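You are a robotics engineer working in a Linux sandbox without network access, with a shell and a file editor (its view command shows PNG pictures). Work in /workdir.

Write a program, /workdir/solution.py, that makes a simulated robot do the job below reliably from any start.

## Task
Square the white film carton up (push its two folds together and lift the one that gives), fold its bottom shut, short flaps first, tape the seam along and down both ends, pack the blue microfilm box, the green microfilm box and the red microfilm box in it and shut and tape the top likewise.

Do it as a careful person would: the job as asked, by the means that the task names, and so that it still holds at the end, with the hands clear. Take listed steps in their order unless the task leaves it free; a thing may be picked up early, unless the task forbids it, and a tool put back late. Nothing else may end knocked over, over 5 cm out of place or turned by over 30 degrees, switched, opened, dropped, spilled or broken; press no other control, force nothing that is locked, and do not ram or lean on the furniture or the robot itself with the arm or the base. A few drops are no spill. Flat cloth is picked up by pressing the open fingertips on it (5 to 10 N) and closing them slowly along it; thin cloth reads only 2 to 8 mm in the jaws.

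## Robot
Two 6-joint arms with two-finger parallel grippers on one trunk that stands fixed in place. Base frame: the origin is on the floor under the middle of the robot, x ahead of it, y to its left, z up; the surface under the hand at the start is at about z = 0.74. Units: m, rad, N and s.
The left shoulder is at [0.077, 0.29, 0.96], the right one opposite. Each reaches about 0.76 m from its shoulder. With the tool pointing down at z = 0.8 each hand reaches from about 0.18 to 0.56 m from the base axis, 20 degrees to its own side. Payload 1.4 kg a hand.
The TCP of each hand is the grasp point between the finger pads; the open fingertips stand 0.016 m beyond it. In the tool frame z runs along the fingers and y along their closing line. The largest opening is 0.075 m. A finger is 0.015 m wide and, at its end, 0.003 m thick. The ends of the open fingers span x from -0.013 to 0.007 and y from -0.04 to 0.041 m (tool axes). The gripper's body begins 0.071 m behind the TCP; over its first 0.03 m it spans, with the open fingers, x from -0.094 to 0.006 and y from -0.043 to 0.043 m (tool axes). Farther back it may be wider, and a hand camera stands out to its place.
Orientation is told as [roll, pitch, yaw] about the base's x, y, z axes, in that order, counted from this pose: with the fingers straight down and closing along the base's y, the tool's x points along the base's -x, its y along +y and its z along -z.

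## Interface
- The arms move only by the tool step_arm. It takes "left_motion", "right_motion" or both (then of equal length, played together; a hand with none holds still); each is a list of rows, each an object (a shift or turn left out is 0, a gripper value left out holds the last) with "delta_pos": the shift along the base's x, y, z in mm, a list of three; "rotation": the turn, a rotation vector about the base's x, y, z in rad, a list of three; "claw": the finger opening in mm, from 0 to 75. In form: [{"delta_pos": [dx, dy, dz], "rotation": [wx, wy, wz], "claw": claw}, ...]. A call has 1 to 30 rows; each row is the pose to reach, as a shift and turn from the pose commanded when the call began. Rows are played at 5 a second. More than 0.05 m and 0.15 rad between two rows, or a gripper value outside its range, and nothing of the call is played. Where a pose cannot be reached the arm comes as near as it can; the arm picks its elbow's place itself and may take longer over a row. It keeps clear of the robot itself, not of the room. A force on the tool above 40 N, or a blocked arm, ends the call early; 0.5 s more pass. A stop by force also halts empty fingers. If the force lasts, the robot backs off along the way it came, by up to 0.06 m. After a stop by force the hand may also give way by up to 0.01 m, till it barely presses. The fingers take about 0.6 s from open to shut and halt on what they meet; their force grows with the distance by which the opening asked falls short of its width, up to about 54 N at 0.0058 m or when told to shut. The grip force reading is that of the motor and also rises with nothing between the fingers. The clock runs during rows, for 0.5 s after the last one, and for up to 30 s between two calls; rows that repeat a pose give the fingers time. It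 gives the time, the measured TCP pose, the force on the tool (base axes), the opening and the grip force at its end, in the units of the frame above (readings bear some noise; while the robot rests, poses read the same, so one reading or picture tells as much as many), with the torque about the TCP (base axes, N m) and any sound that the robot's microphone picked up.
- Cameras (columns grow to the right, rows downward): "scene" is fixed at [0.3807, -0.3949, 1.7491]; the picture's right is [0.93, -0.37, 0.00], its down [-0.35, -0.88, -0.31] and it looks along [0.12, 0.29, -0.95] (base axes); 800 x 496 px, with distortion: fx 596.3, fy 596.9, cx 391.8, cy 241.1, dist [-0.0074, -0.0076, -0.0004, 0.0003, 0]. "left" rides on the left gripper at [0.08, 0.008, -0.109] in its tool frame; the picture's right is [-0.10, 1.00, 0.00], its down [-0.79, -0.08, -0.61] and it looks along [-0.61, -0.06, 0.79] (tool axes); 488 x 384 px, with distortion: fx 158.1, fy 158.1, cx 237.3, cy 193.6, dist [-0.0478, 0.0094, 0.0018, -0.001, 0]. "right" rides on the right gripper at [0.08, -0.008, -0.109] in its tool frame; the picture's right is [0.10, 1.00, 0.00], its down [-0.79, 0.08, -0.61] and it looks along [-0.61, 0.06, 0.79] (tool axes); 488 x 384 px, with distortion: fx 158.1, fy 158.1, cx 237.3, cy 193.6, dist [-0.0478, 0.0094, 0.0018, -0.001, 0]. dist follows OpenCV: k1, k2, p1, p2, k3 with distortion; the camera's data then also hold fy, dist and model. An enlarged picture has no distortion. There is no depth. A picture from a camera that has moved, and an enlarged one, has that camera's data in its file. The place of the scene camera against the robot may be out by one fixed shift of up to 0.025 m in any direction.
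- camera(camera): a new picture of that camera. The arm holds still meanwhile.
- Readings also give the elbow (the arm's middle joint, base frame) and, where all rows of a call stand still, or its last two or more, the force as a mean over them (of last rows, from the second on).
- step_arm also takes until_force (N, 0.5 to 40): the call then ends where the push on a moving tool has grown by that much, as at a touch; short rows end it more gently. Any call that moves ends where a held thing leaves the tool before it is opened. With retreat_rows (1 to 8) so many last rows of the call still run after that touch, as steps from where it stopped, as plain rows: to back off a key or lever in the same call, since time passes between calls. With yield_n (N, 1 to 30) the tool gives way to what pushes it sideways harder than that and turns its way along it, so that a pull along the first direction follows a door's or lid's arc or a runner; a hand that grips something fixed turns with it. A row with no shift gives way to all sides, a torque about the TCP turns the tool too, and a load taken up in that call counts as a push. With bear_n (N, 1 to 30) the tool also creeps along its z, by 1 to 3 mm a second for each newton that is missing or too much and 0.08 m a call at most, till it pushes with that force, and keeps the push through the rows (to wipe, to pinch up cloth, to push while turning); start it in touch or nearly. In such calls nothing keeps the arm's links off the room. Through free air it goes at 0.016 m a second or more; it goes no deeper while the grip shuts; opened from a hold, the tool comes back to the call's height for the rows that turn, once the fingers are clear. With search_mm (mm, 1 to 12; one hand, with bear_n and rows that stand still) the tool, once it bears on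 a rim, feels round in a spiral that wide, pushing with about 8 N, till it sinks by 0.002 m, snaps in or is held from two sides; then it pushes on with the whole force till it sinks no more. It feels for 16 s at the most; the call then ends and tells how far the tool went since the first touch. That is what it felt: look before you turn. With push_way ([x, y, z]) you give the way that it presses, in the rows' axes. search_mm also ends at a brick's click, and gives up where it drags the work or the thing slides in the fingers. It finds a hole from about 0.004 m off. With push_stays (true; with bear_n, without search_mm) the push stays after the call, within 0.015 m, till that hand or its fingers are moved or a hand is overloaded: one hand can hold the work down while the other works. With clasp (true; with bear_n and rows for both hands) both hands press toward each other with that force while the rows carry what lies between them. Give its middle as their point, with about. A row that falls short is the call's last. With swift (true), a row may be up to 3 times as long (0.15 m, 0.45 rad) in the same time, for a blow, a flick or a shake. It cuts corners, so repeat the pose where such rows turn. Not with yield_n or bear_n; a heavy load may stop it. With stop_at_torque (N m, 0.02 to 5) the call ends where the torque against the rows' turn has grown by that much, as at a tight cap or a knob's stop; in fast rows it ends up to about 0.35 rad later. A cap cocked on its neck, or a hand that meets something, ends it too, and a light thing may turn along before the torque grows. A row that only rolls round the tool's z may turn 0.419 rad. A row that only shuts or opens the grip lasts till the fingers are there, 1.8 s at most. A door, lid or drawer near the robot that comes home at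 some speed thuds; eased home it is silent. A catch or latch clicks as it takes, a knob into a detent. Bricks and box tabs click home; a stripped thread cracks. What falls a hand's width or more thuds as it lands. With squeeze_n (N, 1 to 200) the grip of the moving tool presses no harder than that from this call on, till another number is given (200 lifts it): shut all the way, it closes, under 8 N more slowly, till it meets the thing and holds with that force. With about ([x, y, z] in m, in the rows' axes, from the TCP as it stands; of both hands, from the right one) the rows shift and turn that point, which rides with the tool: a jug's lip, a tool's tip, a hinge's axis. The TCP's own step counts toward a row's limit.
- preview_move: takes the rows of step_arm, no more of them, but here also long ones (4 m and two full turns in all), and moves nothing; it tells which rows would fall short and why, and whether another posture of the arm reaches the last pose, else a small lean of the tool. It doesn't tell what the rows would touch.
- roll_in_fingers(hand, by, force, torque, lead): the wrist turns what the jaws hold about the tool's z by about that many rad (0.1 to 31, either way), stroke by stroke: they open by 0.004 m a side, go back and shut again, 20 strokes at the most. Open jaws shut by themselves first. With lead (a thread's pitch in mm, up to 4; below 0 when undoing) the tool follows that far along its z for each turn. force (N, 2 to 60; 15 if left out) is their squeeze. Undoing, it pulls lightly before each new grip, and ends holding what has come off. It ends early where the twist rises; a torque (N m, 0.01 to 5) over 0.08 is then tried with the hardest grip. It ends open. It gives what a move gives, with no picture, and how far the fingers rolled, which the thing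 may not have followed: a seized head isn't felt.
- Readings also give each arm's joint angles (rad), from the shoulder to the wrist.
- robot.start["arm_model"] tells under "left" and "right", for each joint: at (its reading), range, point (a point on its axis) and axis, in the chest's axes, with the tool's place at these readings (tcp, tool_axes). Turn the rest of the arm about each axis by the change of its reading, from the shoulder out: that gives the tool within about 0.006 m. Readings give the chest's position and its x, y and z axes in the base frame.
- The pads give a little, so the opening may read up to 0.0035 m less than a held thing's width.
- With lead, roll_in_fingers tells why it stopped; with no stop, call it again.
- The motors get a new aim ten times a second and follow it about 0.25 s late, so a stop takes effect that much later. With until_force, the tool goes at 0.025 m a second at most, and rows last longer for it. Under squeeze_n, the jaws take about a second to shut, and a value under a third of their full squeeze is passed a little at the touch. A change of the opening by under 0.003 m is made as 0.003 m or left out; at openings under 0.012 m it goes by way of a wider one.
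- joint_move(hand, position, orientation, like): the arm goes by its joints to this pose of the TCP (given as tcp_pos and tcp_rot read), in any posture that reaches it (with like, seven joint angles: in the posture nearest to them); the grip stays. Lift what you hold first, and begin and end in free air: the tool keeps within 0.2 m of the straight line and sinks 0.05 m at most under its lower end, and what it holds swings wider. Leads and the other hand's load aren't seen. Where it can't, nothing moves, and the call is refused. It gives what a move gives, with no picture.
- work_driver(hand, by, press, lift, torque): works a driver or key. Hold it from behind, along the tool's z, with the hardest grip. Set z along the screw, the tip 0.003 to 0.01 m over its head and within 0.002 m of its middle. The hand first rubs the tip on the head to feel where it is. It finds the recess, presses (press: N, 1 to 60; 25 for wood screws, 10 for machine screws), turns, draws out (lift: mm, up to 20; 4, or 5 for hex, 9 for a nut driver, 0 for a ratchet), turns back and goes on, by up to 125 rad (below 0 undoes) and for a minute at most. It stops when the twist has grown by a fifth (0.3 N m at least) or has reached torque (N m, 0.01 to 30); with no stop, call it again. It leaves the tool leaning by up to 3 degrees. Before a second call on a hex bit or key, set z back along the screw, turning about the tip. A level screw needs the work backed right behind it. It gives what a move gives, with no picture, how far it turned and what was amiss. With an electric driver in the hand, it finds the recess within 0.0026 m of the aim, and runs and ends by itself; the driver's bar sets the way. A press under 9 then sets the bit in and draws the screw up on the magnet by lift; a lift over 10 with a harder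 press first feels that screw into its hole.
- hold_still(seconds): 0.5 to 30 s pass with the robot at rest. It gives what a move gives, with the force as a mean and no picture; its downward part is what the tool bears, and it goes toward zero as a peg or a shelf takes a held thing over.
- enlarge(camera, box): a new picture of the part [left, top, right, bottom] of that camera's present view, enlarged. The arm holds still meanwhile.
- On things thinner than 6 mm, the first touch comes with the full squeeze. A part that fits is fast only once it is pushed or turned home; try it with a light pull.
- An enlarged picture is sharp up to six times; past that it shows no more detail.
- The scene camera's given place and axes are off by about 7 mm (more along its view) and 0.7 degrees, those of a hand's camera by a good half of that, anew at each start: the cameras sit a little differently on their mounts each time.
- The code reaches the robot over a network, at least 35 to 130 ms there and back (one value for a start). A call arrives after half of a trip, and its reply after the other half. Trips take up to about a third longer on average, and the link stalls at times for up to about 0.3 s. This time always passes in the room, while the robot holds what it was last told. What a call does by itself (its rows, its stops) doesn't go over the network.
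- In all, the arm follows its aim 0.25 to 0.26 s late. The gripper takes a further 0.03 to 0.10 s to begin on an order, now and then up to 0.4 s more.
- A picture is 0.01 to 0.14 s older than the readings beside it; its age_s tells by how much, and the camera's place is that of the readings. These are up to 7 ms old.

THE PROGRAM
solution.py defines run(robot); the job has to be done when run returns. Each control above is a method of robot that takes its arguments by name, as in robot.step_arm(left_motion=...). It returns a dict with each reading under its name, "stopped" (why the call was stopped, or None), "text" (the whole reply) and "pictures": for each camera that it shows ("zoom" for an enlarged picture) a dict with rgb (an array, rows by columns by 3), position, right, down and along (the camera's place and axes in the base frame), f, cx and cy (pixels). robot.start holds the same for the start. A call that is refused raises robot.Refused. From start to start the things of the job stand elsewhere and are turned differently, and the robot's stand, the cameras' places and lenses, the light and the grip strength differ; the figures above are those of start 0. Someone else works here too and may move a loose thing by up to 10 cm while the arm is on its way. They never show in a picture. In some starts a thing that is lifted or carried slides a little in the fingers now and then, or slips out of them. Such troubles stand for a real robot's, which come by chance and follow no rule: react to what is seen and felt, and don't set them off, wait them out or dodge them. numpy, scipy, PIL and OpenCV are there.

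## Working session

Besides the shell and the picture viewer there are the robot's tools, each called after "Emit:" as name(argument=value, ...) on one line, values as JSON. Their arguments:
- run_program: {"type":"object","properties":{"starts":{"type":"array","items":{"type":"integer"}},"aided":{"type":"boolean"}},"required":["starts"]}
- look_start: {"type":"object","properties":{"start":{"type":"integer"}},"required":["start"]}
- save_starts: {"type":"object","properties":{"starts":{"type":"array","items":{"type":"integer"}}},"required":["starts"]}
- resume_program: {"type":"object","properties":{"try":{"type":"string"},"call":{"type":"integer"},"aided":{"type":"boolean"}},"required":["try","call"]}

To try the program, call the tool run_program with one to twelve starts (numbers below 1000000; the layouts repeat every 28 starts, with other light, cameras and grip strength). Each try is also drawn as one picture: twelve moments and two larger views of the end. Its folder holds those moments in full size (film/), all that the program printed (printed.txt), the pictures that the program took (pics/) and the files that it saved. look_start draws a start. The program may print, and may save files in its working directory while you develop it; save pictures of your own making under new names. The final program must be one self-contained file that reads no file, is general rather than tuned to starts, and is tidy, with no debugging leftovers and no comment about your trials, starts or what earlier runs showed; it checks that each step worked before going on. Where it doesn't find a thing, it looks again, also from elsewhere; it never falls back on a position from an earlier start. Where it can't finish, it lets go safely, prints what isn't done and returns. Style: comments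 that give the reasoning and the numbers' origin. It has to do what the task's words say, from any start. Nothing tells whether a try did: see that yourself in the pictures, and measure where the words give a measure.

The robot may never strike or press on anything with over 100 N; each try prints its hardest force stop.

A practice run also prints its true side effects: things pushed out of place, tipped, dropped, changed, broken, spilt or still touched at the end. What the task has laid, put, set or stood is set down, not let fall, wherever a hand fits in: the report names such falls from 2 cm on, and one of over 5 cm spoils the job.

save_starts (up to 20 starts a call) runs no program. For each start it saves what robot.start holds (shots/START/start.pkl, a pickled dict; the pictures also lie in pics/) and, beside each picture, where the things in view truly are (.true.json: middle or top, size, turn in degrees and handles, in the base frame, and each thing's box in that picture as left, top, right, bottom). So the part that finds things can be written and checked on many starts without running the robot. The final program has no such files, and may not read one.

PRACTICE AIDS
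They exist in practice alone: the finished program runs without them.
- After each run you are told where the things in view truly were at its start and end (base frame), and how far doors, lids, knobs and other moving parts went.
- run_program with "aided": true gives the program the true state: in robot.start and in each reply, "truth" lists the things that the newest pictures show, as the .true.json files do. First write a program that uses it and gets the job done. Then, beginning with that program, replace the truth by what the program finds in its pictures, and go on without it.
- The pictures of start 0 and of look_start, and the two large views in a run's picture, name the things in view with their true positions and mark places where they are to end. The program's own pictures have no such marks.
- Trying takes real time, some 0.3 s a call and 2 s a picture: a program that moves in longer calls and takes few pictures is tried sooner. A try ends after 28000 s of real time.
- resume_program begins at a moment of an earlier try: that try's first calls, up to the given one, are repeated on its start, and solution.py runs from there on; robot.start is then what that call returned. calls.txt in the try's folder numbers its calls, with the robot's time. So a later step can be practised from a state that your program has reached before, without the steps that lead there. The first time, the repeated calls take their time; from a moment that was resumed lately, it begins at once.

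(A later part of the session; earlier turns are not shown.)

```bash
cd /workdir && cat p/30_things.py p/35_view.py p/37_fit.py
```

```text
# ---------------------------------------------------------------- the things of the job
# Sizes are those of the job's own things, measured once from enlarged pictures.

TABLE = 0.74
LONG, WIDE, CARD = 0.12, 0.085, 0.0035     # half length and width between the inner faces; thickness
WALL, END_WALL, FLAP = 0.058, 0.0545, 0.085    # half heights of the long and short walls; flap length
OPEN, SHUT = (0, 0, 0, 0), (90, 90, 90, 90)    # flap angles: near, left, far, right
SPRUNG = 42                                # where a long flap that has been shut springs back to
BOX = np.array([0.049, 0.02, 0.049])       # half sizes of a microfilm box
COLOURS = ("blue", "green", "red")
FLAT = 2.0                                 # degrees between the walls of the flat carton
JAWS_OPEN = 0.072
FORK = 0.04
STRADDLE = 0.05                            # the opening with which one hand holds both long flaps down


@dataclass
class Carton:
    """The carton at a place on the table: x away from the robot, y along its length to the left.
    Lying, the place is under its lower long wall and the upper flaps face the robot."""
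    place: np.ndarray
    standing: bool = False
    square: float = 90.0                   # angle between a long and a short wall
    upper: tuple = OPEN
    lower: tuple = OPEN
    taped: bool = False                    # whether tape holds the upper flaps down

    def middle(self):
        """The frame in the middle of the tube, z toward the upper flaps."""
        if self.standing:
            return self.place @ pose(EZ * (WALL + (FLAP if self.lower == OPEN else CARD)))
        a = rad(self.square)
        return self.place @ pose([0, -WIDE * math.cos(a), WIDE * math.sin(a) + CARD], rot(EY, -np.pi / 2))

    def top(self):
        """The frame in the middle of the opening, at the height of the long flaps' creases."""
        return self.middle() @ pose(EZ * WALL)

    def plates(self):
        """Walls and flaps as boxes: a pose and half sizes each."""
        a, middle, plates = rad(self.square), self.middle(), {}
        across = WIDE * np.array([math.sin(a), -math.cos(a), 0])
        corners = [-across - LONG * EY, -across + LONG * EY, across + LONG * EY, across - LONG * EY]
        for i in range(4):
            p, q = corners[i], corners[(i + 1) % 4]
            along, half, height = unit(q - p), np.linalg.norm(q - p) / 2, (WALL, END_WALL)[i % 2]
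            out = np.cross(EZ, along)
            plates["wall %d" % i] = (middle @ pose((p + q + out * CARD) / 2, axes(out, along)),
                                     [half, height, CARD / 2])
            for end, angles in ((1, self.upper), (-1, self.lower)):
                c, s = math.cos(rad(angles[i])), math.sin(rad(angles[i]))
                way, face = end * EZ * c - out * s, out * c + end * EZ * s
                centre = (p + q + way * FLAP + face * CARD) / 2 + end * EZ * height
                plates["flap %d %d" % (i, end)] = (middle @ pose(centre, axes(face, along)),
                                                   [half, FLAP / 2, CARD / 2])
        return plates


# The tape gun's frame, as it lies: x from the handle to the roller, z up. The tape leaves toward +y.
ROLLER, ROLLER_R = np.array([0.141, -0.05, 0.0]), 0.0125
ROLL, ROLL_R = np.array([0.034, 0.0075, 0.0]), 0.055
HANDLE_Y, GUN_HALF = -0.017, np.array([0.154, 0.063, 0.029])
UPSIDE_DOWN = pose(np.zeros(3), np.diag([1.0, -1.0, -1.0]))
HEAD = (pose([0.066, 0, 0]), (0.088, *GUN_HALF[1:]))
HANDLE = (pose([-0.092, HANDLE_Y, 0]), (0.0615, 0.011, 0.015))
GUN_BALLS = np.array([(x, HANDLE_Y, 0, 0.016) for x in np.linspace(-0.14, -0.03, 6)]
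                     + [(*(ROLL + 0.03 * rot(EZ, a)[:, 0]), 0.029) for a in np.arange(8) * np.pi / 4]
                     + [(x, y, z, 0.0125) for x, y in ((0.141, -0.05), (0.137, -0.03), (0.11, -0.028))
                        for z in (-0.016, 0.016)])
BOX_BALLS = np.array([(x, 0, z, 0.02) for x in np.linspace(-0.032, 0.032, 3) for z in np.linspace(-0.029, 0.029, 3)])


@dataclass(frozen=True)
class Kind:
    """What is needed to find, grip and carry a loose thing."""
    title: str
    hand: str
    lookouts: list                         # places and headings from which that hand looks for it
    blocks: list                           # its shape as an obstacle
    balls: np.ndarray                      # and as a load
    width: float                           # in the jaws
    gaps: tuple                            # between the open hand and other things: wanted, and the least
    squeeze: float
    weight: float
    middle: tuple = (0, 0, 0)


BOX_LOOKOUTS = [(0.38, 0.1, 1.04, -20), (0.46, 0.2, 1.04, -20), (0.46, 0.4, 1.04, 0), (0.3, 0, 1.04, -40)]
GUN_LOOKOUTS = [(0.42, -0.5, 0.96, -20), (0.4, -0.62, 0.96, -20), (0.32, -0.42, 1.0, -20), (0.25, -0.66, 1.0, -20)]
KINDS = {colour: Kind(colour + " box", "left", BOX_LOOKOUTS, [(np.eye(4), BOX)], BOX_BALLS, 0.04, (0.012, 0.003), 20, 1.5)
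         for colour in COLOURS}
KINDS["gun"] = Kind("tape gun", "right", GUN_LOOKOUTS, [HEAD, HANDLE], GUN_BALLS, 0.022, (0.003,), 200, 4.3, (0.02, 0, 0))


def leaning(side, lean, pitch=0.0, turn=0.0):
    """Fingers down and closing along x, the wrist leaning toward the side's end (+1 left) and back toward
    the robot by pitch, all turned about the vertical. The camera is on the left. Angles in degrees."""
    down = [0, -side * math.sin(rad(lean)), -math.cos(rad(lean))]
    return rot(EZ, rad(turn)) @ rot(EY, -rad(pitch)) @ axes(down, EY)


def on_flap(out, crease, angle, r):
    """A point on a flap's outer face, r from its crease, with the flap's direction and outward normal."""
    c, s = math.cos(rad(angle)), math.sin(rad(angle))
    way, face = EZ * c - out * s, out * c + EZ * s
    return crease + way * r + face * CARD, way, face


def fork(side, angle):
    """Jaws open by FORK astride a short flap, with the pad of the outer finger on it."""
    point, _, _ = on_flap(side * EY, side * EY * LONG - EZ * CARD, angle, 0.062)
    lean = np.interp(angle, [0, 55], [0, 18])
    return tip_pose(point, rot(EX, -side * rad(lean)) @ rot(EY, -rad(43)) @ DOWN, TIP + side * EY * FORK / 2)


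def creaser(side, angle):
    """Shut fingertips on the middle of a short flap. The left hand has its slanted side toward the flap,
    so it must lean farther to stay clear of it."""
    point, _, face = on_flap(side * EY, side * EY * LONG - EZ * CARD, angle, 0.06)
    lean = np.interp(angle, [0, 105], [58, 34] if side > 0 else [42, 20])
    return tip_pose(point + 0.0015 * face, leaning(side, lean, 15 if side > 0 else 25))


def presser(height):
    """The right gripper with its slanted side level, which is long enough to lie on both short flaps."""
    z = rot(EZ, rad(2)) @ rot(EX, -rad(49.5)) @ EY
    return tip_pose([-0.034, 0.066, height], axes(z, EZ), (-0.006, 0, 0.016))


def flap_grip(side):
    """Jaws on the left or right short flap, in the frame of the carton's middle. So high up, the arms only
    reach with their wrists well back."""
    return pose([-0.012, side * (LONG + CARD / 2), END_WALL + FLAP - 0.01], rot(EY, -rad(43)) @ DOWN)


def edge_grip(slant, bend=0.0):
    """The left jaws on the free edge of the far long flap, in the frame of the carton's middle. They point
    to the right, slant degrees from square to that edge, and bend the flap outward."""
    R = axes(-EZ * math.cos(rad(slant)) - EY * math.sin(rad(slant)), -EZ)
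    return pose([WIDE + CARD / 2, 0.02, WALL + FLAP - 0.014], rot(EY, rad(bend)) @ R)


def long_grip(side, angle):
    """The left jaws round the left edge of the far (+1) or near long flap. They point nearly along its
    crease, so that folding it is mostly a roll of the wrist."""
    point, way, face = on_flap(side * EX, side * EX * WIDE, angle, 0.052)
    slant = rad(70 if side > 0 else 80)
    return pose(point - face * CARD / 2 + EY * 0.103, axes(-way * math.cos(slant) - EY * math.sin(slant), -way))


def anchor(angle, lift=0.0):
    """The right fingertips on the far flap, as upright as the wrist allows, so that their pads bite."""
    point, _, face = on_flap(EX, EX * WIDE, angle, 0.055)
    return tip_pose(point + face * lift - EY * 0.075, leaning(-1, 11, 10))


def holder(angle, lift=0.0):
    """The left hand, open by STRADDLE, with its near fingertip on the near flap. When that is shut, the
    other fingertip is on the far flap."""
    point, _, face = on_flap(-EX, -EX * WIDE, angle, WIDE - 0.018)
    R = leaning(1, 36, np.interp(angle, [0, 90], [15, 0]), 22)
    return tip_pose(point + face * lift + EY * 0.078, R, TIP - np.sign(R[0, 1]) * EY * (STRADDLE / 2 + 0.001))


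def steadier(lift=0.0):
    """The shut left fingertips on the lid. Of all poses this keeps the left arm farthest above the right
    one, while that leads the gun down the left end wall."""
    heading = rot(EZ, rad(-42))
    R = axes(heading @ rot(EY, -rad(32)) @ -EZ, -heading[:, 0]) @ rot(EZ, rad(-26))
    return tip_pose([-0.018, 0.062, CARD + lift], R)


def clasp(side, slant, turn):
    """A shut hand's tips at the origin, on an end wall; a slant of 90 degrees is square to it. Only the
    pads bite, and they only touch within 30 degrees of that. The hand is rolled by turn, top away."""
    z = rot(EY, rad(25)) @ [math.cos(rad(slant)), -side * math.sin(rad(slant)), 0]
    return tip_pose(np.zeros(3), axes(z, -side * EY) @ rot(EZ, -side * rad(turn)), (0.005, 0, 0.016))


def gun_grip(flip, x, lean=0, tilt=0):
    """The tool in the gun's frame, from above on the handle; flip 1 has the camera toward the roller.
    With a lean the wrist stays back toward the handle's end. A tilt turns it about the handle.
    It goes as deep as leaves 5 mm under the lower one of the open fingertips."""
    t = rad(tilt)
    depth = (GUN_HALF[2] - 0.005 - (JAWS_OPEN / 2 + 0.003) * abs(math.sin(t))) / abs(math.cos(t)) - TIP[2]
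    return backed(pose([x, HANDLE_Y, 0], rot(EX, t) @ rot(EY, -rad(lean)) @ axes(-EZ, flip * EX)), -depth)


def box_grip(flip, x=0.0, lean=0, tilt=0, depth=0.014):
    """The tool in a box's frame (x along it, z up), on its two large faces and depth below its top."""
    return pose([x, 0, BOX[2] - depth], rot(EX, rad(tilt)) @ rot(EY, -rad(lean)) @ axes(-EZ, flip * EX))


def gun_at(y, z, lean):
    """The gun's pose with its roller over the seam, the handle leaning to the left by lean degrees."""
    return tip_pose([0, y, z], axes(-EX, -rot(EX, -rad(lean)) @ EZ), ROLLER)


# ---------------------------------------------------------------- pictures

CORNERS = np.array([(x, y, z) for x in (-1, 1) for y in (-1, 1) for z in (-1, 1)], float)


def block(T, half):
    return app(T, CORNERS * half)


def drum(middle, radius, half):
    return np.array([middle + radius * rot(EZ, a)[:, 0] + z * EZ
                     for a in np.arange(20) * np.pi / 10 for z in (-half, half)])


def placed(parts):
    return lambda T: [app(T, part) for part in parts]


def grown(mask, pixels):
    """A mask made larger by so many pixels, or smaller if below zero."""
    disc = cv2.getStructuringElement(cv2.MORPH_ELLIPSE, (2 * abs(pixels) + 1,) * 2)
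    return (cv2.dilate if pixels > 0 else cv2.erode)(mask.astype(np.uint8), disc) > 0


def patches(mask, least):
    """The pixels of each connected patch of at least that many, the largest first."""
    _, labels, stats, _ = cv2.connectedComponentsWithStats(mask.astype(np.uint8))
    area = stats[1:, cv2.CC_STAT_AREA]
    return [np.argwhere(labels == i + 1)[:, ::-1] for i in np.argsort(-area) if area[i] >= least]


class View:
    """A picture freed of its distortion and sorted into colours.

    Colours are told by two log ratios, blue to red and green to both, which shade does not change. They
    are counted from the table's, which takes out the camera's cast. On that scale card and labels lie at
    (-0.45, 0), the boxes at (0.6, 0), (-0.2, 0.5) and (-1.6, -0.5), and tape at (-1.65, 0.1); the limits
    below lie about halfway between."""

    def __init__(self, picture, fix, bare, tint=None):
        """bare(view) gives pixels that should mostly show the bare table. If these are few, tint stands in:
        the table's colour in that camera's last picture."""
        self.K = np.array([[picture["f"], 0, picture["cx"]], [0, picture.get("fy", picture["f"]), picture["cy"]],
                           [0, 0, 1]])
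        self.T = fix @ pose(picture["position"], axes(picture["along"], picture["right"]))
        rgb = cv2.undistort(picture["rgb"], self.K, np.array(picture.get("dist", np.zeros(5)), float))
        rgb = cv2.GaussianBlur(rgb.astype(np.float32), (0, 0), 0.7)
        self.light = rgb.max(2)
        self.edges = cv2.Canny(rgb[..., 0].astype(np.uint8), 30, 60, L2gradient=True) > 0
        self.shape = self.light.shape
        self.x, self.y, _ = self.on_level(np.dstack(np.indices(self.shape)[::-1]), TABLE).transpose(2, 0, 1)
        red, green, blue = np.log(rgb + 6).transpose(2, 0, 1)
        values = np.dstack([blue - red, green - (red + blue) / 2, self.light])
        sample = values[bare(self) & (self.light > 50)]
        if len(sample) > (300 if tint is None else 3000):
            tint = np.median(sample[np.abs(sample[:, 0] - np.percentile(sample[:, 0], 75)) < 0.2], 0)      # the bluer part
        if tint is None:
            raise Failed("the table is not in view")
        self.tint = tint
        u, v, light = ((values - tint * [1, 1, 0]) / [1, 1, tint[2]]).transpose(2, 0, 1)
        lit, plain = light > 0.22, np.abs(v) < 0.14
        self.blueness = u
        self.colour = {"table": lit & plain & (u > -0.23) & (u < 0.3),
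                       "white": (light > 0.42) & plain & (u < -0.23) & (u > -0.9),
                       "blue": lit & plain & (u > 0.36),
                       "green": lit & (v > 0.24) & (u > -0.8),
                       "red": lit & (v < -0.22) & (u < -0.7),
                       "orange": lit & (v > -0.2) & (u < -1.0)}
        # The floor is as pale as card and the furniture as brown as tape, so only the table's outline counts.
        near = (self.x > 0.1) & (self.x < 1.2) & (np.abs(self.y) < 1.1)
        found = patches(grown(self.colour["table"] & near, -2), 100)
        if not found:
            raise Failed("the table is not in view")
        self.outline = cv2.convexHull(np.vstack([p for p in found if len(p) > len(found[0]) / 30]))[:, 0]
        self.open = self.fill(self.outline)

    def fill(self, pixels):
        return cv2.fillConvexPoly(np.zeros(self.shape, np.uint8), cv2.convexHull(pixels), 1) > 0

    def px(self, points):
        c = (np.asarray(points, float) - self.T[:3, 3]) @ self.T[:3, :3]
        return c[..., :2] / np.maximum(c[..., 2:], 0.01) * self.K[[0, 1], [0, 1]] + self.K[:2, 2]

    def on_level(self, pixels, z):
        """Where the rays through these pixels come down to the height z."""
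        flat = (np.asarray(pixels, float) - self.K[:2, 2]) / self.K[[0, 1], [0, 1]]
        rays = flat @ self.T[:3, :2].T + self.T[:3, 2]
        return self.T[:3, 3] + rays * (z - self.T[2, 3]) / np.minimum(rays[..., 2:], -1e-3)

    def cover(self, parts):
        """The pixels that these convex parts fill."""
        mask = np.zeros(self.shape, np.uint8)
        for part in filter(len, map(self.ahead, parts)):
            corners = np.rint(16 * np.clip(self.px(part), -5000, 5000)).astype(np.int32)
            cv2.fillConvexPoly(mask, cv2.convexHull(corners), 1, shift=4)
        return mask.view(bool)

    def ahead(self, part):
        """The corners of as much of a convex part as lies before the camera."""
        depth = (part - self.T[:3, 3]) @ self.T[:3, 2] - 0.02
        cuts = [part[i] + (part[k] - part[i]) * depth[i] / (depth[i] - depth[k])
                for i in np.flatnonzero(depth > 0) for k in np.flatnonzero(depth <= 0)]
        return np.vstack([part[depth > 0], *cuts])

    def cover_balls(self, balls, extra):
        mask = np.zeros(self.shape, np.uint8)
        depth = (balls[:, :3] - self.T[:3, 3]) @ self.T[:3, 2]
        for (u, v), radius, d in zip(self.px(balls[:, :3]), balls[:, 3], depth):
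            if d > 0.05:
                cv2.circle(mask, (int(u), int(v)), int((radius + extra) * self.K[0, 0] / d), 1, -1)
        return mask.view(bool)

    def votes(self, wanted, hidden=False, doubtful=False):
        """+1 where a pixel speaks for a thing of the wanted colours, -1 where the table shows, else 0."""
        plus = np.any([self.colour[name] for name in wanted], axis=0) & self.open & np.logical_not(doubtful)
        return (plus.astype(np.float32) - self.colour["table"]) * np.logical_not(hidden)

    def total(self, votes, parts):
        corners = [np.clip(self.px(part), -2000, 2000) for part in parts]
        every = np.vstack(corners)
        low = np.maximum(every.min(0), 0).astype(int)
        high = np.maximum(every.max(0) + 2, 0).astype(int)
        votes = votes[low[1]:high[1], low[0]:high[0]]
        if not votes.size:
            return 0.0
        mask = np.zeros(votes.shape, np.uint8)
        for c in corners:
            cv2.fillConvexPoly(mask, cv2.convexHull(np.rint(16 * (c - low)).astype(np.int32)), 1, shift=4)
        return cv2.mean(votes, mask)[0] * cv2.countNonZero(mask)

    def share(self, votes, part, unseen=0.0):
        """The mean vote over a part; as much of it as lies outside the picture counts as `unseen`."""
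        inside = self.cover([part])
        seen = min(inside.sum() / self.area(part), 1.0)
        return seen * votes[inside].sum() / max(inside.sum(), 1) + (1 - seen) * unseen

    def area(self, part):
        return cv2.contourArea(cv2.convexHull(self.px(part).astype(np.float32))) + 1

    def match(self, votes, parts):
        """Shares of the parts' outline where the picture bears it out, and where it speaks against it."""
        inside = self.cover(parts)
        width = max(2, int(math.sqrt(inside.sum()) / 30))
        rim, ring = grown(inside, -width) & ~grown(inside, -2 * width), grown(inside, 2 * width) & ~grown(inside, width)
        if rim.sum() < 20 or ring.sum() < 20:
            return 0.0, 1.0
        return (min((votes[rim] > 0).mean(), (votes[ring] < 0).mean()),
                (votes[rim] < 0).mean() + (votes[ring] > 0).mean())


def climb(score, start, steps, rounds=5):
    """The best score near start and where it is, in steps that are halved from round to round. Each step
    from start costs a few pixels' worth, so that what the picture can't tell stays as it was."""
    start, steps = np.array(start, float), np.array(steps, float)
    best, value = start, score(start)
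    moves = [s * e for e in np.diag(steps) for s in (-1, 1)]
    moves += [a + b for a in moves[:2] for b in moves[2:4]]
    for halving in range(rounds):
        better = True
        while better:
            better = False
            for move in moves:
                trial = best + move / 2 ** halving
                result = score(trial) - 3 * np.linalg.norm((trial - start) / steps)
                if result > value:
                    best, value, better = trial, result, True
    return value, best


def xy_yaw(T):
    return np.array([T[0, 3], T[1, 3], yaw_of(T)])


def fit_pose(view, terms, guesses, rounds=5):
    """The pose on a level, starting from each of the guesses, at which the parts of all terms (pairs of
    votes and a function giving the parts for a pose) gather the most votes."""
    z = guesses[0][2, 3]

    def score(p):
        T = flat_pose(*p, z)
        return sum(view.total(votes, parts(T)) for votes, parts in terms)

    rough = max((climb(score, xy_yaw(T), (0.016, 0.016, 0.16), 2) for T in guesses), key=lambda r: r[0])[1]
    return flat_pose(*climb(score, rough, (0.008, 0.008, 0.08), rounds)[1], z)


def find_tips(view, empty, T):
    """The pixel at which the shut fingertips of a tool, read to be at T, truly show; None if unsure.
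    Fingers are what is no longer blue over the table, or far darker than any shadow over card."""
    wedge = app(T, [(x, s * half, z) for z, slant, half in ((0.016, -0.0035, 0.002), (0, -0.019, 0.004))
                    for x in (slant, 0.007) for s in (-1, 1)])
    tip = view.px(app(T, TIP))
    along = unit(tip - view.px(T[:3, 3]))
    mm = view.K[0, 0] / np.linalg.norm(app(T, TIP) - view.T[:3, 3]) / 1000

    def end(pixels):
        reach = pixels @ along
        middle = pixels[reach > reach.max() - 5 * mm].mean(0)
        return middle + along * (reach.max() - middle @ along)

    blue, card = grown(empty.colour["table"], -1), empty.colour["white"] & empty.open
    fingers = blue & (view.blueness < empty.blueness - 0.12) | card & (view.light < 0.62 * empty.light)
    # The camera may be out by 25 + 7 mm, and by 0.7 degrees at a metre.
    near = cv2.circle(np.zeros(view.shape, np.uint8), tip.astype(int), int(75 * mm), 1, -1) > 0
    found = patches(grown(grown(fingers & near, 1), -1), 150 * mm * mm)
    if not found:
        return None
    point = end(found[0])
    ahead = cv2.circle(np.zeros(view.shape, np.uint8), point.astype(int), int(8 * mm), 1, -1) > 0
    if (near & (blue | card))[ahead].mean() < 0.9:
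        return None
    return tip + point - end(np.argwhere(view.cover([wedge]))[:, ::-1]) + 0.5 * along


# ---------------------------------------------------------------- calibration

# How far each unknown may be out: the scene camera's place and axes, the flat carton's place, and for
# each arm the zeros of its joints and its camera's place and axes. These are the maker's figures.
SPREADS = np.r_[[0.015] * 3, [rad(0.5)] * 3, 0.1, 0.1, 0.3,
                np.tile(np.r_[rad([1.5, 1, 1, 2.5, 2.5, 3]), [0.003] * 3, [rad(0.3)] * 3], 2)]
SHEET = np.array([WALL + FLAP, LONG + WIDE + 0.002, 0.011])        # the flat carton: half sizes and thickness


def nudge(p):
    return pose(p[:3], cv2.Rodrigues(p[3:])[0])


class Sightings:
    """Pictures of the flat carton's outline from all three cameras, and of the fingertips from the scene
    camera, in many postures. Together they tell the errors of the cameras and of the joints' readings."""

    def __init__(self, arms, scene, place):
        self.arms, self.scene, self.sheet = arms, scene, place @ pose([0, -WIDE, SHEET[2]])
        self.outlines, self.tips = [], []
        self.add_outline(scene, None)

    def add_outline(self, view, posture):
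        """posture is None for the scene camera, else the hand, its joint angles and its tool's pose."""
        card = grown(grown(view.colour["white"], -3), 4)
        pixels = np.argwhere(view.edges & card & ~grown(card, -4) & grown(view.colour["table"], 7))[:, ::-1]
        rays = np.c_[(pixels - view.K[:2, 2]) / view.K[[0, 1], [0, 1]], np.ones(len(pixels))]
        rays = rays[np.abs(self.off_outline(view.T, rays, self.sheet)) < (0.25 if posture else 0.01)]
        self.outlines.append((posture, view.T, view.K[0, 0], rays[::len(rays) // 250 + 1]))

    @staticmethod
    def off_outline(eye, rays, sheet):
        """By what angle each ray passes outside the carton's outline; large for rays that come in flat."""
        eye = inv(sheet) @ eye
        rays = rays @ eye[:3, :3].T
        way = rays * eye[2, 3] / np.maximum(-rays[:, 2:], 0.01)
        points, length = eye[:2, 3] + way[:, :2], np.linalg.norm(way, axis=1)
        beyond = np.abs(points) - SHEET[:2]
        beyond[:, 0] += CARD * (points[:, 1] > LONG - WIDE)        # the short flaps end a little sooner
        across = np.where(beyond[:, 0] > beyond[:, 1], way[:, 0], way[:, 1])
        return np.where(length < 2.5 * eye[2, 3], beyond.max(1) * eye[2, 3] / np.hypot(across, eye[2, 3]) / length, 1.0)

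    def unpack(self, x):
        """The scene camera's correction, the carton's top, and each arm's zeros and camera correction."""
        p = x * SPREADS
        return (self.scene.T @ nudge(p[:6]) @ inv(self.scene.T), self.sheet @ flat_pose(*p[6:9]),
                dict(zip(HANDS, (p[9:15], p[21:27]))), dict(zip(HANDS, (nudge(p[15:21]), nudge(p[27:33])))))

    def misfits(self, x):
        """In pixels: one array for each picture of the outline, and one for the fingertips."""
        fix, sheet, zeros, mounts = self.unpack(x)

        def tool(hand, q, T):
            return self.arms[hand].fk(q + zeros[hand]) @ inv(self.arms[hand].fk(q)) @ T

        outlines = [f * self.off_outline(tool(*at) @ mounts[at[0]] @ inv(at[2]) @ eye if at else fix @ eye, rays, sheet)
                    for at, eye, f, rays in self.outlines]
        return outlines, np.array([self.scene.px(app(inv(fix) @ tool(*at), TIP)) - pixel for at, pixel in self.tips])

    def solve(self):
        """The fingertips alone give the start; then stray edges are shut out in rounds. An outline has much
        the same error all along a side, so its pixels count little each."""
        x = np.zeros(len(SPREADS))
        for gate in (0.01, 20, 10, 5, 2.5):
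            used = [np.abs(misfit) < gate for misfit in self.misfits(x)[0]]
            used[0][:] = True

            def weighed(x):
                outlines, tips = self.misfits(x)
                rims = np.concatenate([misfit[use] for misfit, use in zip(outlines, used)])
                soft = max(gate / 3, 0.8)
                return np.r_[0.3 * soft * np.arcsinh(rims / soft), 1.5 * np.arcsinh(tips.ravel() / 1.5), x]

            x = least_squares(weighed, x, max_nfev=8).x
        return x
```

```bash
cd /workdir && cat p/40_eyes.py
```

```text
# ---------------------------------------------------------------- finding things

LABEL = block(pose(EZ * BOX[2]), (0.042, 0.0135, 0))
# For either side on which the gun may lie: its pose, and the shape and colours of what shows of its head.
GUN_SIDES = [(np.eye(4), drum(ROLL, ROLL_R, 0.024), ["orange", "red"]),
             (UPSIDE_DOWN, np.array([(x, y, -0.027) for x, y in ((0.146, -0.055), (0.07, 0.02), (-0.04, 0.02), (-0.04, -0.036))]),
              ["white"])]
LEAFLET = {"sheet": (pose([-0.02, 0, 0.1325], rot(EY, rad(30))), (0.002, 0.21, 0.153)),
           "foot": (pose([0, 0, 0.001]), (0.0965, 0.21, 0.001))}
WORK_AREA = np.array([(x, y, TABLE + 0.03) for x in np.linspace(0.25, 0.65, 5) for y in np.linspace(-0.5, 0.35, 8)])
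HAND_EYE, HAND_SIGHT = (0.08, 0, -0.109), (-0.61, 0, 0.79)     # a hand's camera in the tool frame
LEAFLET_PARTS = [block(*plate) for plate in LEAFLET.values()]


def carton_parts(carton):
    return [block(*plate) for plate in carton.plates().values()]


def turned(x, y, z, count, period):
    return [flat_pose(x, y, period * k / count, z) for k in range(count)]


def spot_box(view, colour, near=None):
    """The pose of the upright box of this colour, or None. It has a white label on its top and on each
    large face. Glare can take the colour out of the top, so the labels count most. A box is the same
    turned round, so it is told as near to `near`."""
    def labels(T):
        facing = np.sign(np.dot(view.T[:3, 3] - T[:3, 3], T[:3, 1]))
        return [app(T, LABEL), block(T @ pose([0, facing * BOX[1], 0.008]), (0.041, 0, 0.026))]

    own, white = view.colour[colour], view.colour["white"]
    _, numbers, stats, _ = cv2.connectedComponentsWithStats(white.astype(np.uint8), connectivity=4)
    best, found = 0.25, None
    low = view.T[2, 3] < TABLE + 2 * BOX[2] + 0.04      # such a camera shows the box's end and hardly its top
    for patch in patches(grown(grown(own, 4), -4), 40)[:12]:
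        spots = [view.on_level(patch.mean(0), TABLE + height)[:2] for height in (BOX[2], 2 * BOX[2])]
        if not (0.1 < spots[0][0] < 0.9 and -0.3 < spots[0][1] < 0.8):      # farther right lies the red gun
            continue
        guesses = [T for spot in spots[:1 if low else 2] for T in turned(*spot, TABLE + BOX[2], 6, np.pi)]
        guesses += [] if near is None else [near]
        # A label is white amid the colour, or a small patch of white beside it; carton and floor are large.
        hull, size = view.fill(patch), view.area(block(guesses[0], BOX))
        label = white & (hull | (stats[numbers, cv2.CC_STAT_AREA] < size) & grown(hull, int(size ** 0.5 / 2)))
        body = (1.5 * own - 0.5 * view.colour["table"] - 0.3 * white).astype(np.float32)
        terms = [(body, placed([block(np.eye(4), BOX)])), (np.where(label, 1.5, -1.0).astype(np.float32) - body, labels)]
        T = fit_pose(view, terms[:1 if low else 2], guesses, 4)
        top, whole = view.cover([app(T, LABEL)]), view.cover([block(T, BOX)])
        if grown(whole, 3)[patch[:, 1], patch[:, 0]].mean() < 0.7:
            continue
        if low:
            quality = own[whole].mean() - 0.5
        elif top.sum() > 50:
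            quality = white[top].mean() - white[grown(top, 3) & ~grown(top, 1)].mean()
            quality *= min(1.0, own[whole].mean() / 0.15)
        else:
            continue
        if quality > best:
            best, found = quality, T
    if found is not None and near is not None and np.dot(found[:3, 0], near[:3, 0]) < 0:
        return found @ flat_pose(0, 0, np.pi)
    return found


def spot_gun(view, others, near=None):
    """The pose of the tape gun, or None. Its red handle may stick out over the table's edge. At the end of
    that shows the roll with its red hub or, if the gun is upside down, a grey plate."""
    colour, hidden, grip = view.colour, view.cover(others), block(*HANDLE)
    handle = (colour["red"].astype(np.float32) - (colour["table"] | colour["white"] & ~view.open)) * ~hidden
    spots = [view.on_level(patch, TABLE + 0.04).mean(0)[:2] for patch in patches(grown(handle > 0, -1), 60)]
    spots = [p for p in spots if 0.05 < p[0] < 0.95 and -1.0 < p[1] < 0.5][:5]
    # A gun that is looked for must show as a whole. One that is known to be near may be seen from too close.
    (best, unseen), found = (0.45, 0.0) if near is None else (0.24, 0.4), None
    for side, head, colours in GUN_SIDES:
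        guesses = [T @ side @ pose(-part) for p in spots for part in (ROLL, grip.mean(0))
                   for T in turned(*p, TABLE + GUN_HALF[2], 16, 2 * np.pi)]
        votes = view.votes(colours, hidden)
        guesses.sort(key=lambda T: -view.total(votes, [app(T, head)]) - 2 * view.total(handle, [app(T, grip)]))
        if near is not None:
            guesses = [T for T in [near] + guesses if close_to(T, near, 0.2, 45) and T[2, 2] * side[2, 2] > 0]
        if not guesses:
            continue
        terms = [(votes, placed([app(side, head)])), (2 * handle, placed([app(side, grip)]))]
        T = fit_pose(view, terms, guesses[:12], 4) @ side
        shares = view.share(votes, app(T, head), unseen), view.share(handle, app(T, grip), unseen)
        log("      side", side[2, 2], np.round(shares, 2), xy_yaw(T))  #D
        if min(shares) > best:
            best, found = min(shares), T
    return found


def sight_gaps(eye, points, balls):
    """By how much the line of sight from each point to the eye passes the nearest ball."""
    way = (eye - points) / np.linalg.norm(eye - points, axis=1, keepdims=True)
    d = balls[None, :, :3] - points[:, None]
    along = np.maximum((d * way[:, None]).sum(2, keepdims=True), 0)
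    return (np.linalg.norm(d - along * way[:, None], axis=2) - balls[:, 3]).min(1)


class Eyes(Hands):
    """Where the things are, and the looking that keeps this up to date."""

    def __init__(self, robot):
        super().__init__(robot)
        self.eye = np.array(robot.start["pictures"]["scene"]["position"])
        # From each camera's given pose to its true one; for a hand's camera in the tool frame.
        self.fix = {camera: np.eye(4) for camera in ("scene", *HANDS)}
        self.tint = {}
        self.front = self.left_edge = 0.38     # till measured: what the table covers in any case
        self.calibrated = False
        self.carton = self.leaflet = None
        self.maybe = []                    # other shapes that the carton may have, until the next look
        self.loose = {}                    # poses of the gun and of the boxes, by colour, while on the table

    def things(self):
        """Everything known to be on the table, as boxes."""
        things = {"%s %d" % (name, i): (T @ at, half) for name, T in self.loose.items()
                  for i, (at, half) in enumerate(KINDS[name].blocks)}
        if self.leaflet is not None:
            things.update({"leaflet " + name: (self.leaflet @ T, half) for name, (T, half) in LEAFLET.items()})
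        if self.carton is not None:
            things.update({"carton " + name: plate for name, plate in self.carton.plates().items()})
        return things

    def obstacles(self):
        fixed = {"table": (pose([0.7, 0, TABLE - 0.05]), (0.54, 1, 0.05)),
                 "stand": (pose([0, 0, TABLE - 0.05]), (0.2, 0.7, 0.05)),
                 "shoulders": (pose([0, 0, 0.8]), (0.145, 0.7, 0.045)),      # as far as the robot keeps clear of them
                 "trunk": (pose([-0.1, 0, 1.0]), (0.1, 0.1, 0.8))}
        if not self.calibrated:            # nothing is well located yet: keep above the boxes' height and near
            fixed["unknown"] = (pose([0.7, 0, TABLE]), (0.54, 1, 2 * BOX[2] + 0.005))
            fixed["beyond"] = (pose([0.85, 0, TABLE]), (0.25, 1, 0.3))
        return {**fixed, **self.things()}

    def arm_balls(self):
        return np.vstack([self.arm[h].balls(self.joints(h), self.shape(h)) for h in HANDS])

    def view(self, camera="scene"):
        picture = self.robot.camera(camera=camera)["pictures"][camera]
        fix = self.fix[camera] if camera == "scene" else self.at(camera) @ self.fix[camera] @ inv(self.read(camera))
        view = View(picture, fix, self.bare, self.tint.get(camera))
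        self.tint[camera] = view.tint
        return view

    def spot(self, name, camera, near=None):
        """The pose of a loose thing in a new picture, or None."""
        try:
            view = self.view(camera)
        except Failed:                     # it shows too little of the table to tell the colours by
            return None
        if name == "gun":
            return spot_gun(view, [block(*box) for key, box in self.things().items() if not key.startswith(name)], near)
        return spot_box(view, name, near)

    def bare(self, view):
        on_table = (view.x > self.front + 0.02) & (view.x < 0.85) & (view.y < self.left_edge - 0.02) & (view.y > -0.74)
        return on_table & ~view.cover([block(*box) for box in self.things().values()])

    def carton_votes(self, view):
        """Votes for card, leaving out the arms and the other things. The arms' white covers are wider than
        the balls that stand for them, so white near an arm doesn't count."""
        others = view.cover([block(*box) for name, box in self.things().items() if not name.startswith("carton")])
        arms = self.arm_balls()
        return view.votes(["white", "orange"], grown(others, 3) | view.cover_balls(arms, 0.008), grown(others, 12)
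                          | view.cover_balls(arms[arms[:, 3] >= 0.04], 0.04) | view.cover_balls(arms, 0.018))

    def step_aside(self, points=WORK_AREA):
        """Swing each free arm to where it hides the fewest of the points from the scene camera."""
        for hand in [h for h in HANDS if h not in self.pressing]:
            def hiding(q):
                return (sight_gaps(self.eye, points, self.arm[hand].balls(q, self.shape(hand))) < 0.025).mean()

            places = [pose(self.arm[hand].point[0] * [1, 1, 0], rot(EZ, SIDE[hand] * rad(heading)))
                      @ pose([0.24, 0, 1.02], rot(EY, -rad(12)) @ DOWN) for heading in (45, 70, 100)]
            shares = [hiding(self.arm[hand].ik(T)) for T in places]
            if hiding(self.joints(hand)) > min(shares) + 0.05:
                self.travel(hand, places[int(np.argmin(shares))])

    def postures(self, hand, empty, count=8):
        """Postures as unlike each other as can be, in which the scene camera sees the fingertips against
        a plain background, and the hand's camera looks down on as much of the carton's outline as it can."""
        plain = cv2.blur((empty.colour["table"] | empty.colour["white"] & empty.open).astype(np.float32), (41, 41))
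        outline = app(self.carton.place @ pose(-WIDE * EY), [p * SHEET for p in np.mgrid[-1:2, -1:2, :1].T[0].reshape(-1, 3)])
        arm, room, body, dice, found = self.arm[hand], self.room(), gripper_balls(0.0), np.random.default_rng(0), []
        for _ in range(4000):
            tip = dice.uniform([0.3, -0.15, 0.88], [0.56, 0.35, 1.0]) * [1, SIDE[hand], 1]
            heading, lean, roll = rad(dice.uniform([-120, 15, -180], [120, 85, 180]))
            T = tip_pose(tip, rot(EZ, heading) @ rot(EY, -lean) @ DOWN @ rot(EZ, roll))
            u, v = np.clip(empty.px(tip), 0, np.array(empty.shape[::-1]) - 1).astype(int)
            if plain[v, u] < 0.95 or abs(np.dot(unit(tip - self.eye), T[:3, 2])) > 0.77 or arm.slack(T) < 0.1:
                continue
            balls = arm.balls(arm.ik(T), body)
            hiding = arm.balls(arm.ik(T), body[body[:, 2] < -0.04])
            if room.gaps(balls).min() > 0.025 and sight_gaps(self.eye, tip[None], hiding)[0] > 0.025:
                rays = outline - app(T, HAND_EYE)
                rays /= np.linalg.norm(rays, axis=1, keepdims=True)
                seen = (rays @ T[:3, :3] @ HAND_SIGHT > 0.64) & (rays[:, 2] < -0.45)
                found.append((seen.sum(), arm.ik(T)))
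        found = [q for _, q in sorted(found, key=lambda item: -item[0])[:max(3 * count, len(found) // 3)]]
        chosen = found[:1]
        while 0 < len(chosen) < min(count, len(found)):
            chosen.append(max(found, key=lambda q: np.linalg.norm((q - chosen) * [2, 1.5, 1.5, 1, 1, 0.7], axis=1).min()))
        return [arm.fk(q) for q in sorted(chosen, key=lambda q: q[5])]

    def calibrate(self):
        """The joints' zeros are out by up to some degrees, which puts the fingertips as much as 15 mm from
        where they are read, and the scene camera is out by up to 30 mm. So these are measured first."""
        self.step_aside()
        self.read_table(self.view())
        empty = self.find_carton()
        sightings = Sightings(self.model, empty, self.carton.place)
        for hand in HANDS:
            self.withdraw(OTHER[hand])
            for T in self.postures(hand, empty):
                with suppress(Failed):         # a posture that can't be reached or shows nothing is left out
                    self.travel(hand, T, 0.0)
                    self.wait(0.5)
                    posture = hand, self.joints(hand), self.read(hand)
                    pixel = find_tips(self.view(), empty, self.read(hand))
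                    if pixel is not None:
                        sightings.tips.append((posture, pixel))
                    sightings.add_outline(self.view(hand), posture)
        self.step_aside()
        self.check_carton()
        if len(sightings.tips) < 5:
            raise Failed("the scene camera does not show the fingertips")
        solution = sightings.solve()
        dev_calibration(self, sightings, solution)  #D
        if np.median(np.linalg.norm(sightings.misfits(solution)[1], axis=1)) > 3:
            raise Failed("the cameras do not agree on where the fingertips are")
        self.fix["scene"], _, zeros, mounts = sightings.unpack(solution)
        for hand in HANDS:
            self.fix[hand] = mounts[hand]
            self.set_zeros(hand, zeros[hand])
        self.calibrated = True

    def read_table(self, view):
        """The table's edges, the flat carton and the leaflet: the near and the far one of two pale patches."""
        self.carton = self.leaflet = None
        outline = view.on_level(view.outline, TABLE)
        self.front, self.left_edge = min(outline[:, 0].min(), 0.38), max(outline[:, 1].max(), 0.38)
        votes = self.carton_votes(view)
        pale = [view.on_level(patch, TABLE)[:, :2] for patch in patches(grown(grown(votes > 0, 2), -7), 2500)]
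        pale.sort(key=lambda patch: patch[:, 0].mean())
        if not pale:
            raise Failed("the carton is not in view")
        if len(pale) > 1:
            far = np.vstack(pale[1:])
            guesses = [flat_pose(far[:, 0].min() + 0.1, np.median(far[:, 1]) + dy, 0, TABLE) for dy in (-0.08, 0, 0.08)]
            near = view.cover([np.c_[pale[0], np.full(len(pale[0]), TABLE)]])
            self.leaflet = fit_pose(view, [(votes * ~grown(near, 10), placed(LEAFLET_PARTS))], guesses)
        # Flat, the carton reaches from its lower long wall to the right, so its middle lies WIDE to that side.
        middle, (width, height), angle = cv2.minAreaRect(pale[0].astype(np.float32))
        yaw = wrap(rad(angle + 90 * (width > height)), np.pi)
        self.carton = Carton(flat_pose(*middle, yaw, TABLE) @ pose(EY * WIDE), square=FLAT)

    def fit_carton(self, view, shapes, wide=False):
        """Of these cartons, the one that fits the picture best when shifted and turned on the table."""
        votes = self.carton_votes(view)
        fitted = []
        for carton in shapes:
            parts = carton_parts(replace(carton, place=np.eye(4)))
            guesses = [carton.place @ flat_pose(0, 0, turn) for turn in ((0, -0.3, 0.3) if wide else (0,))]
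            fitted.append(replace(carton, place=fit_pose(view, [(votes, placed(parts))], guesses)))
        best = max(fitted, key=lambda carton: view.total(votes, carton_parts(carton)))
        return best, view.match(votes, carton_parts(best))

    def find_carton(self, enough=0.3):
        """Take a clear look at the carton, in which at least this share of its outline must show."""
        shapes = [self.carton, *self.maybe]
        for points in (np.vstack(carton_parts(shapes[0])), WORK_AREA):
            self.step_aside(points)
            view = self.view()
            carton, (borne_out, gainsaid) = self.fit_carton(view, shapes, True)
            log("    carton", xy_yaw(carton.place), carton.square, carton.standing, round(borne_out, 2), round(gainsaid, 2))  #D
            if borne_out > enough and gainsaid < 0.25:
                self.carton, self.maybe = carton, []
                return view
        raise Failed("the carton is not seen as it should be")

    def check_carton(self):
        """With the hands about to touch it, make sure that nobody has moved the carton meanwhile."""
        view = self.view()
        votes, fitted = self.carton_votes(view), self.fit_carton(view, [self.carton])[0]
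        gain = view.total(votes, carton_parts(fitted)) - view.total(votes, carton_parts(self.carton))
        shift, turn = apart(fitted.place, self.carton.place)
        log("    check", round(shift, 3), round(turn, 3), round(gain))  #D
        if (shift > 0.012 or turn > rad(4)) and gain > 600:      # pixels: 0.17 m of outline, 10 mm out
            self.carton = fitted
            raise Failed("the carton has moved")

    def find(self, name):
        """Look for a loose thing with the scene camera, then from above with a hand's."""
        hand = KINDS[name].hand
        self.loose.pop(name, None)
        self.step_aside()
        T = self.spot(name, "scene")
        for *place, heading in KINDS[name].lookouts:
            if T is None:
                with suppress(Failed):         # there may be no room at this lookout
                    R = rot(EZ, rad(heading)) @ rot(EY, -rad(15)) @ axes(-EZ, -SIDE[hand] * EY)
                    self.travel(hand, pose(place, R), JAWS_OPEN)
                    T = self.spot(name, hand)
        if T is None:
            raise Failed("the %s is not to be seen" % KINDS[name].title)
        self.loose[name] = T

    def check_boxes(self, view):
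        """Follow boxes that have been moved: those where the table now shows in their place."""
        for colour in COLOURS:
            if colour in self.loose:
                inside = grown(view.cover([block(self.loose[colour], BOX)]), -3)
                if (view.colour["table"] & inside).sum() > 0.3 * inside.sum():
                    self.find(colour)
```

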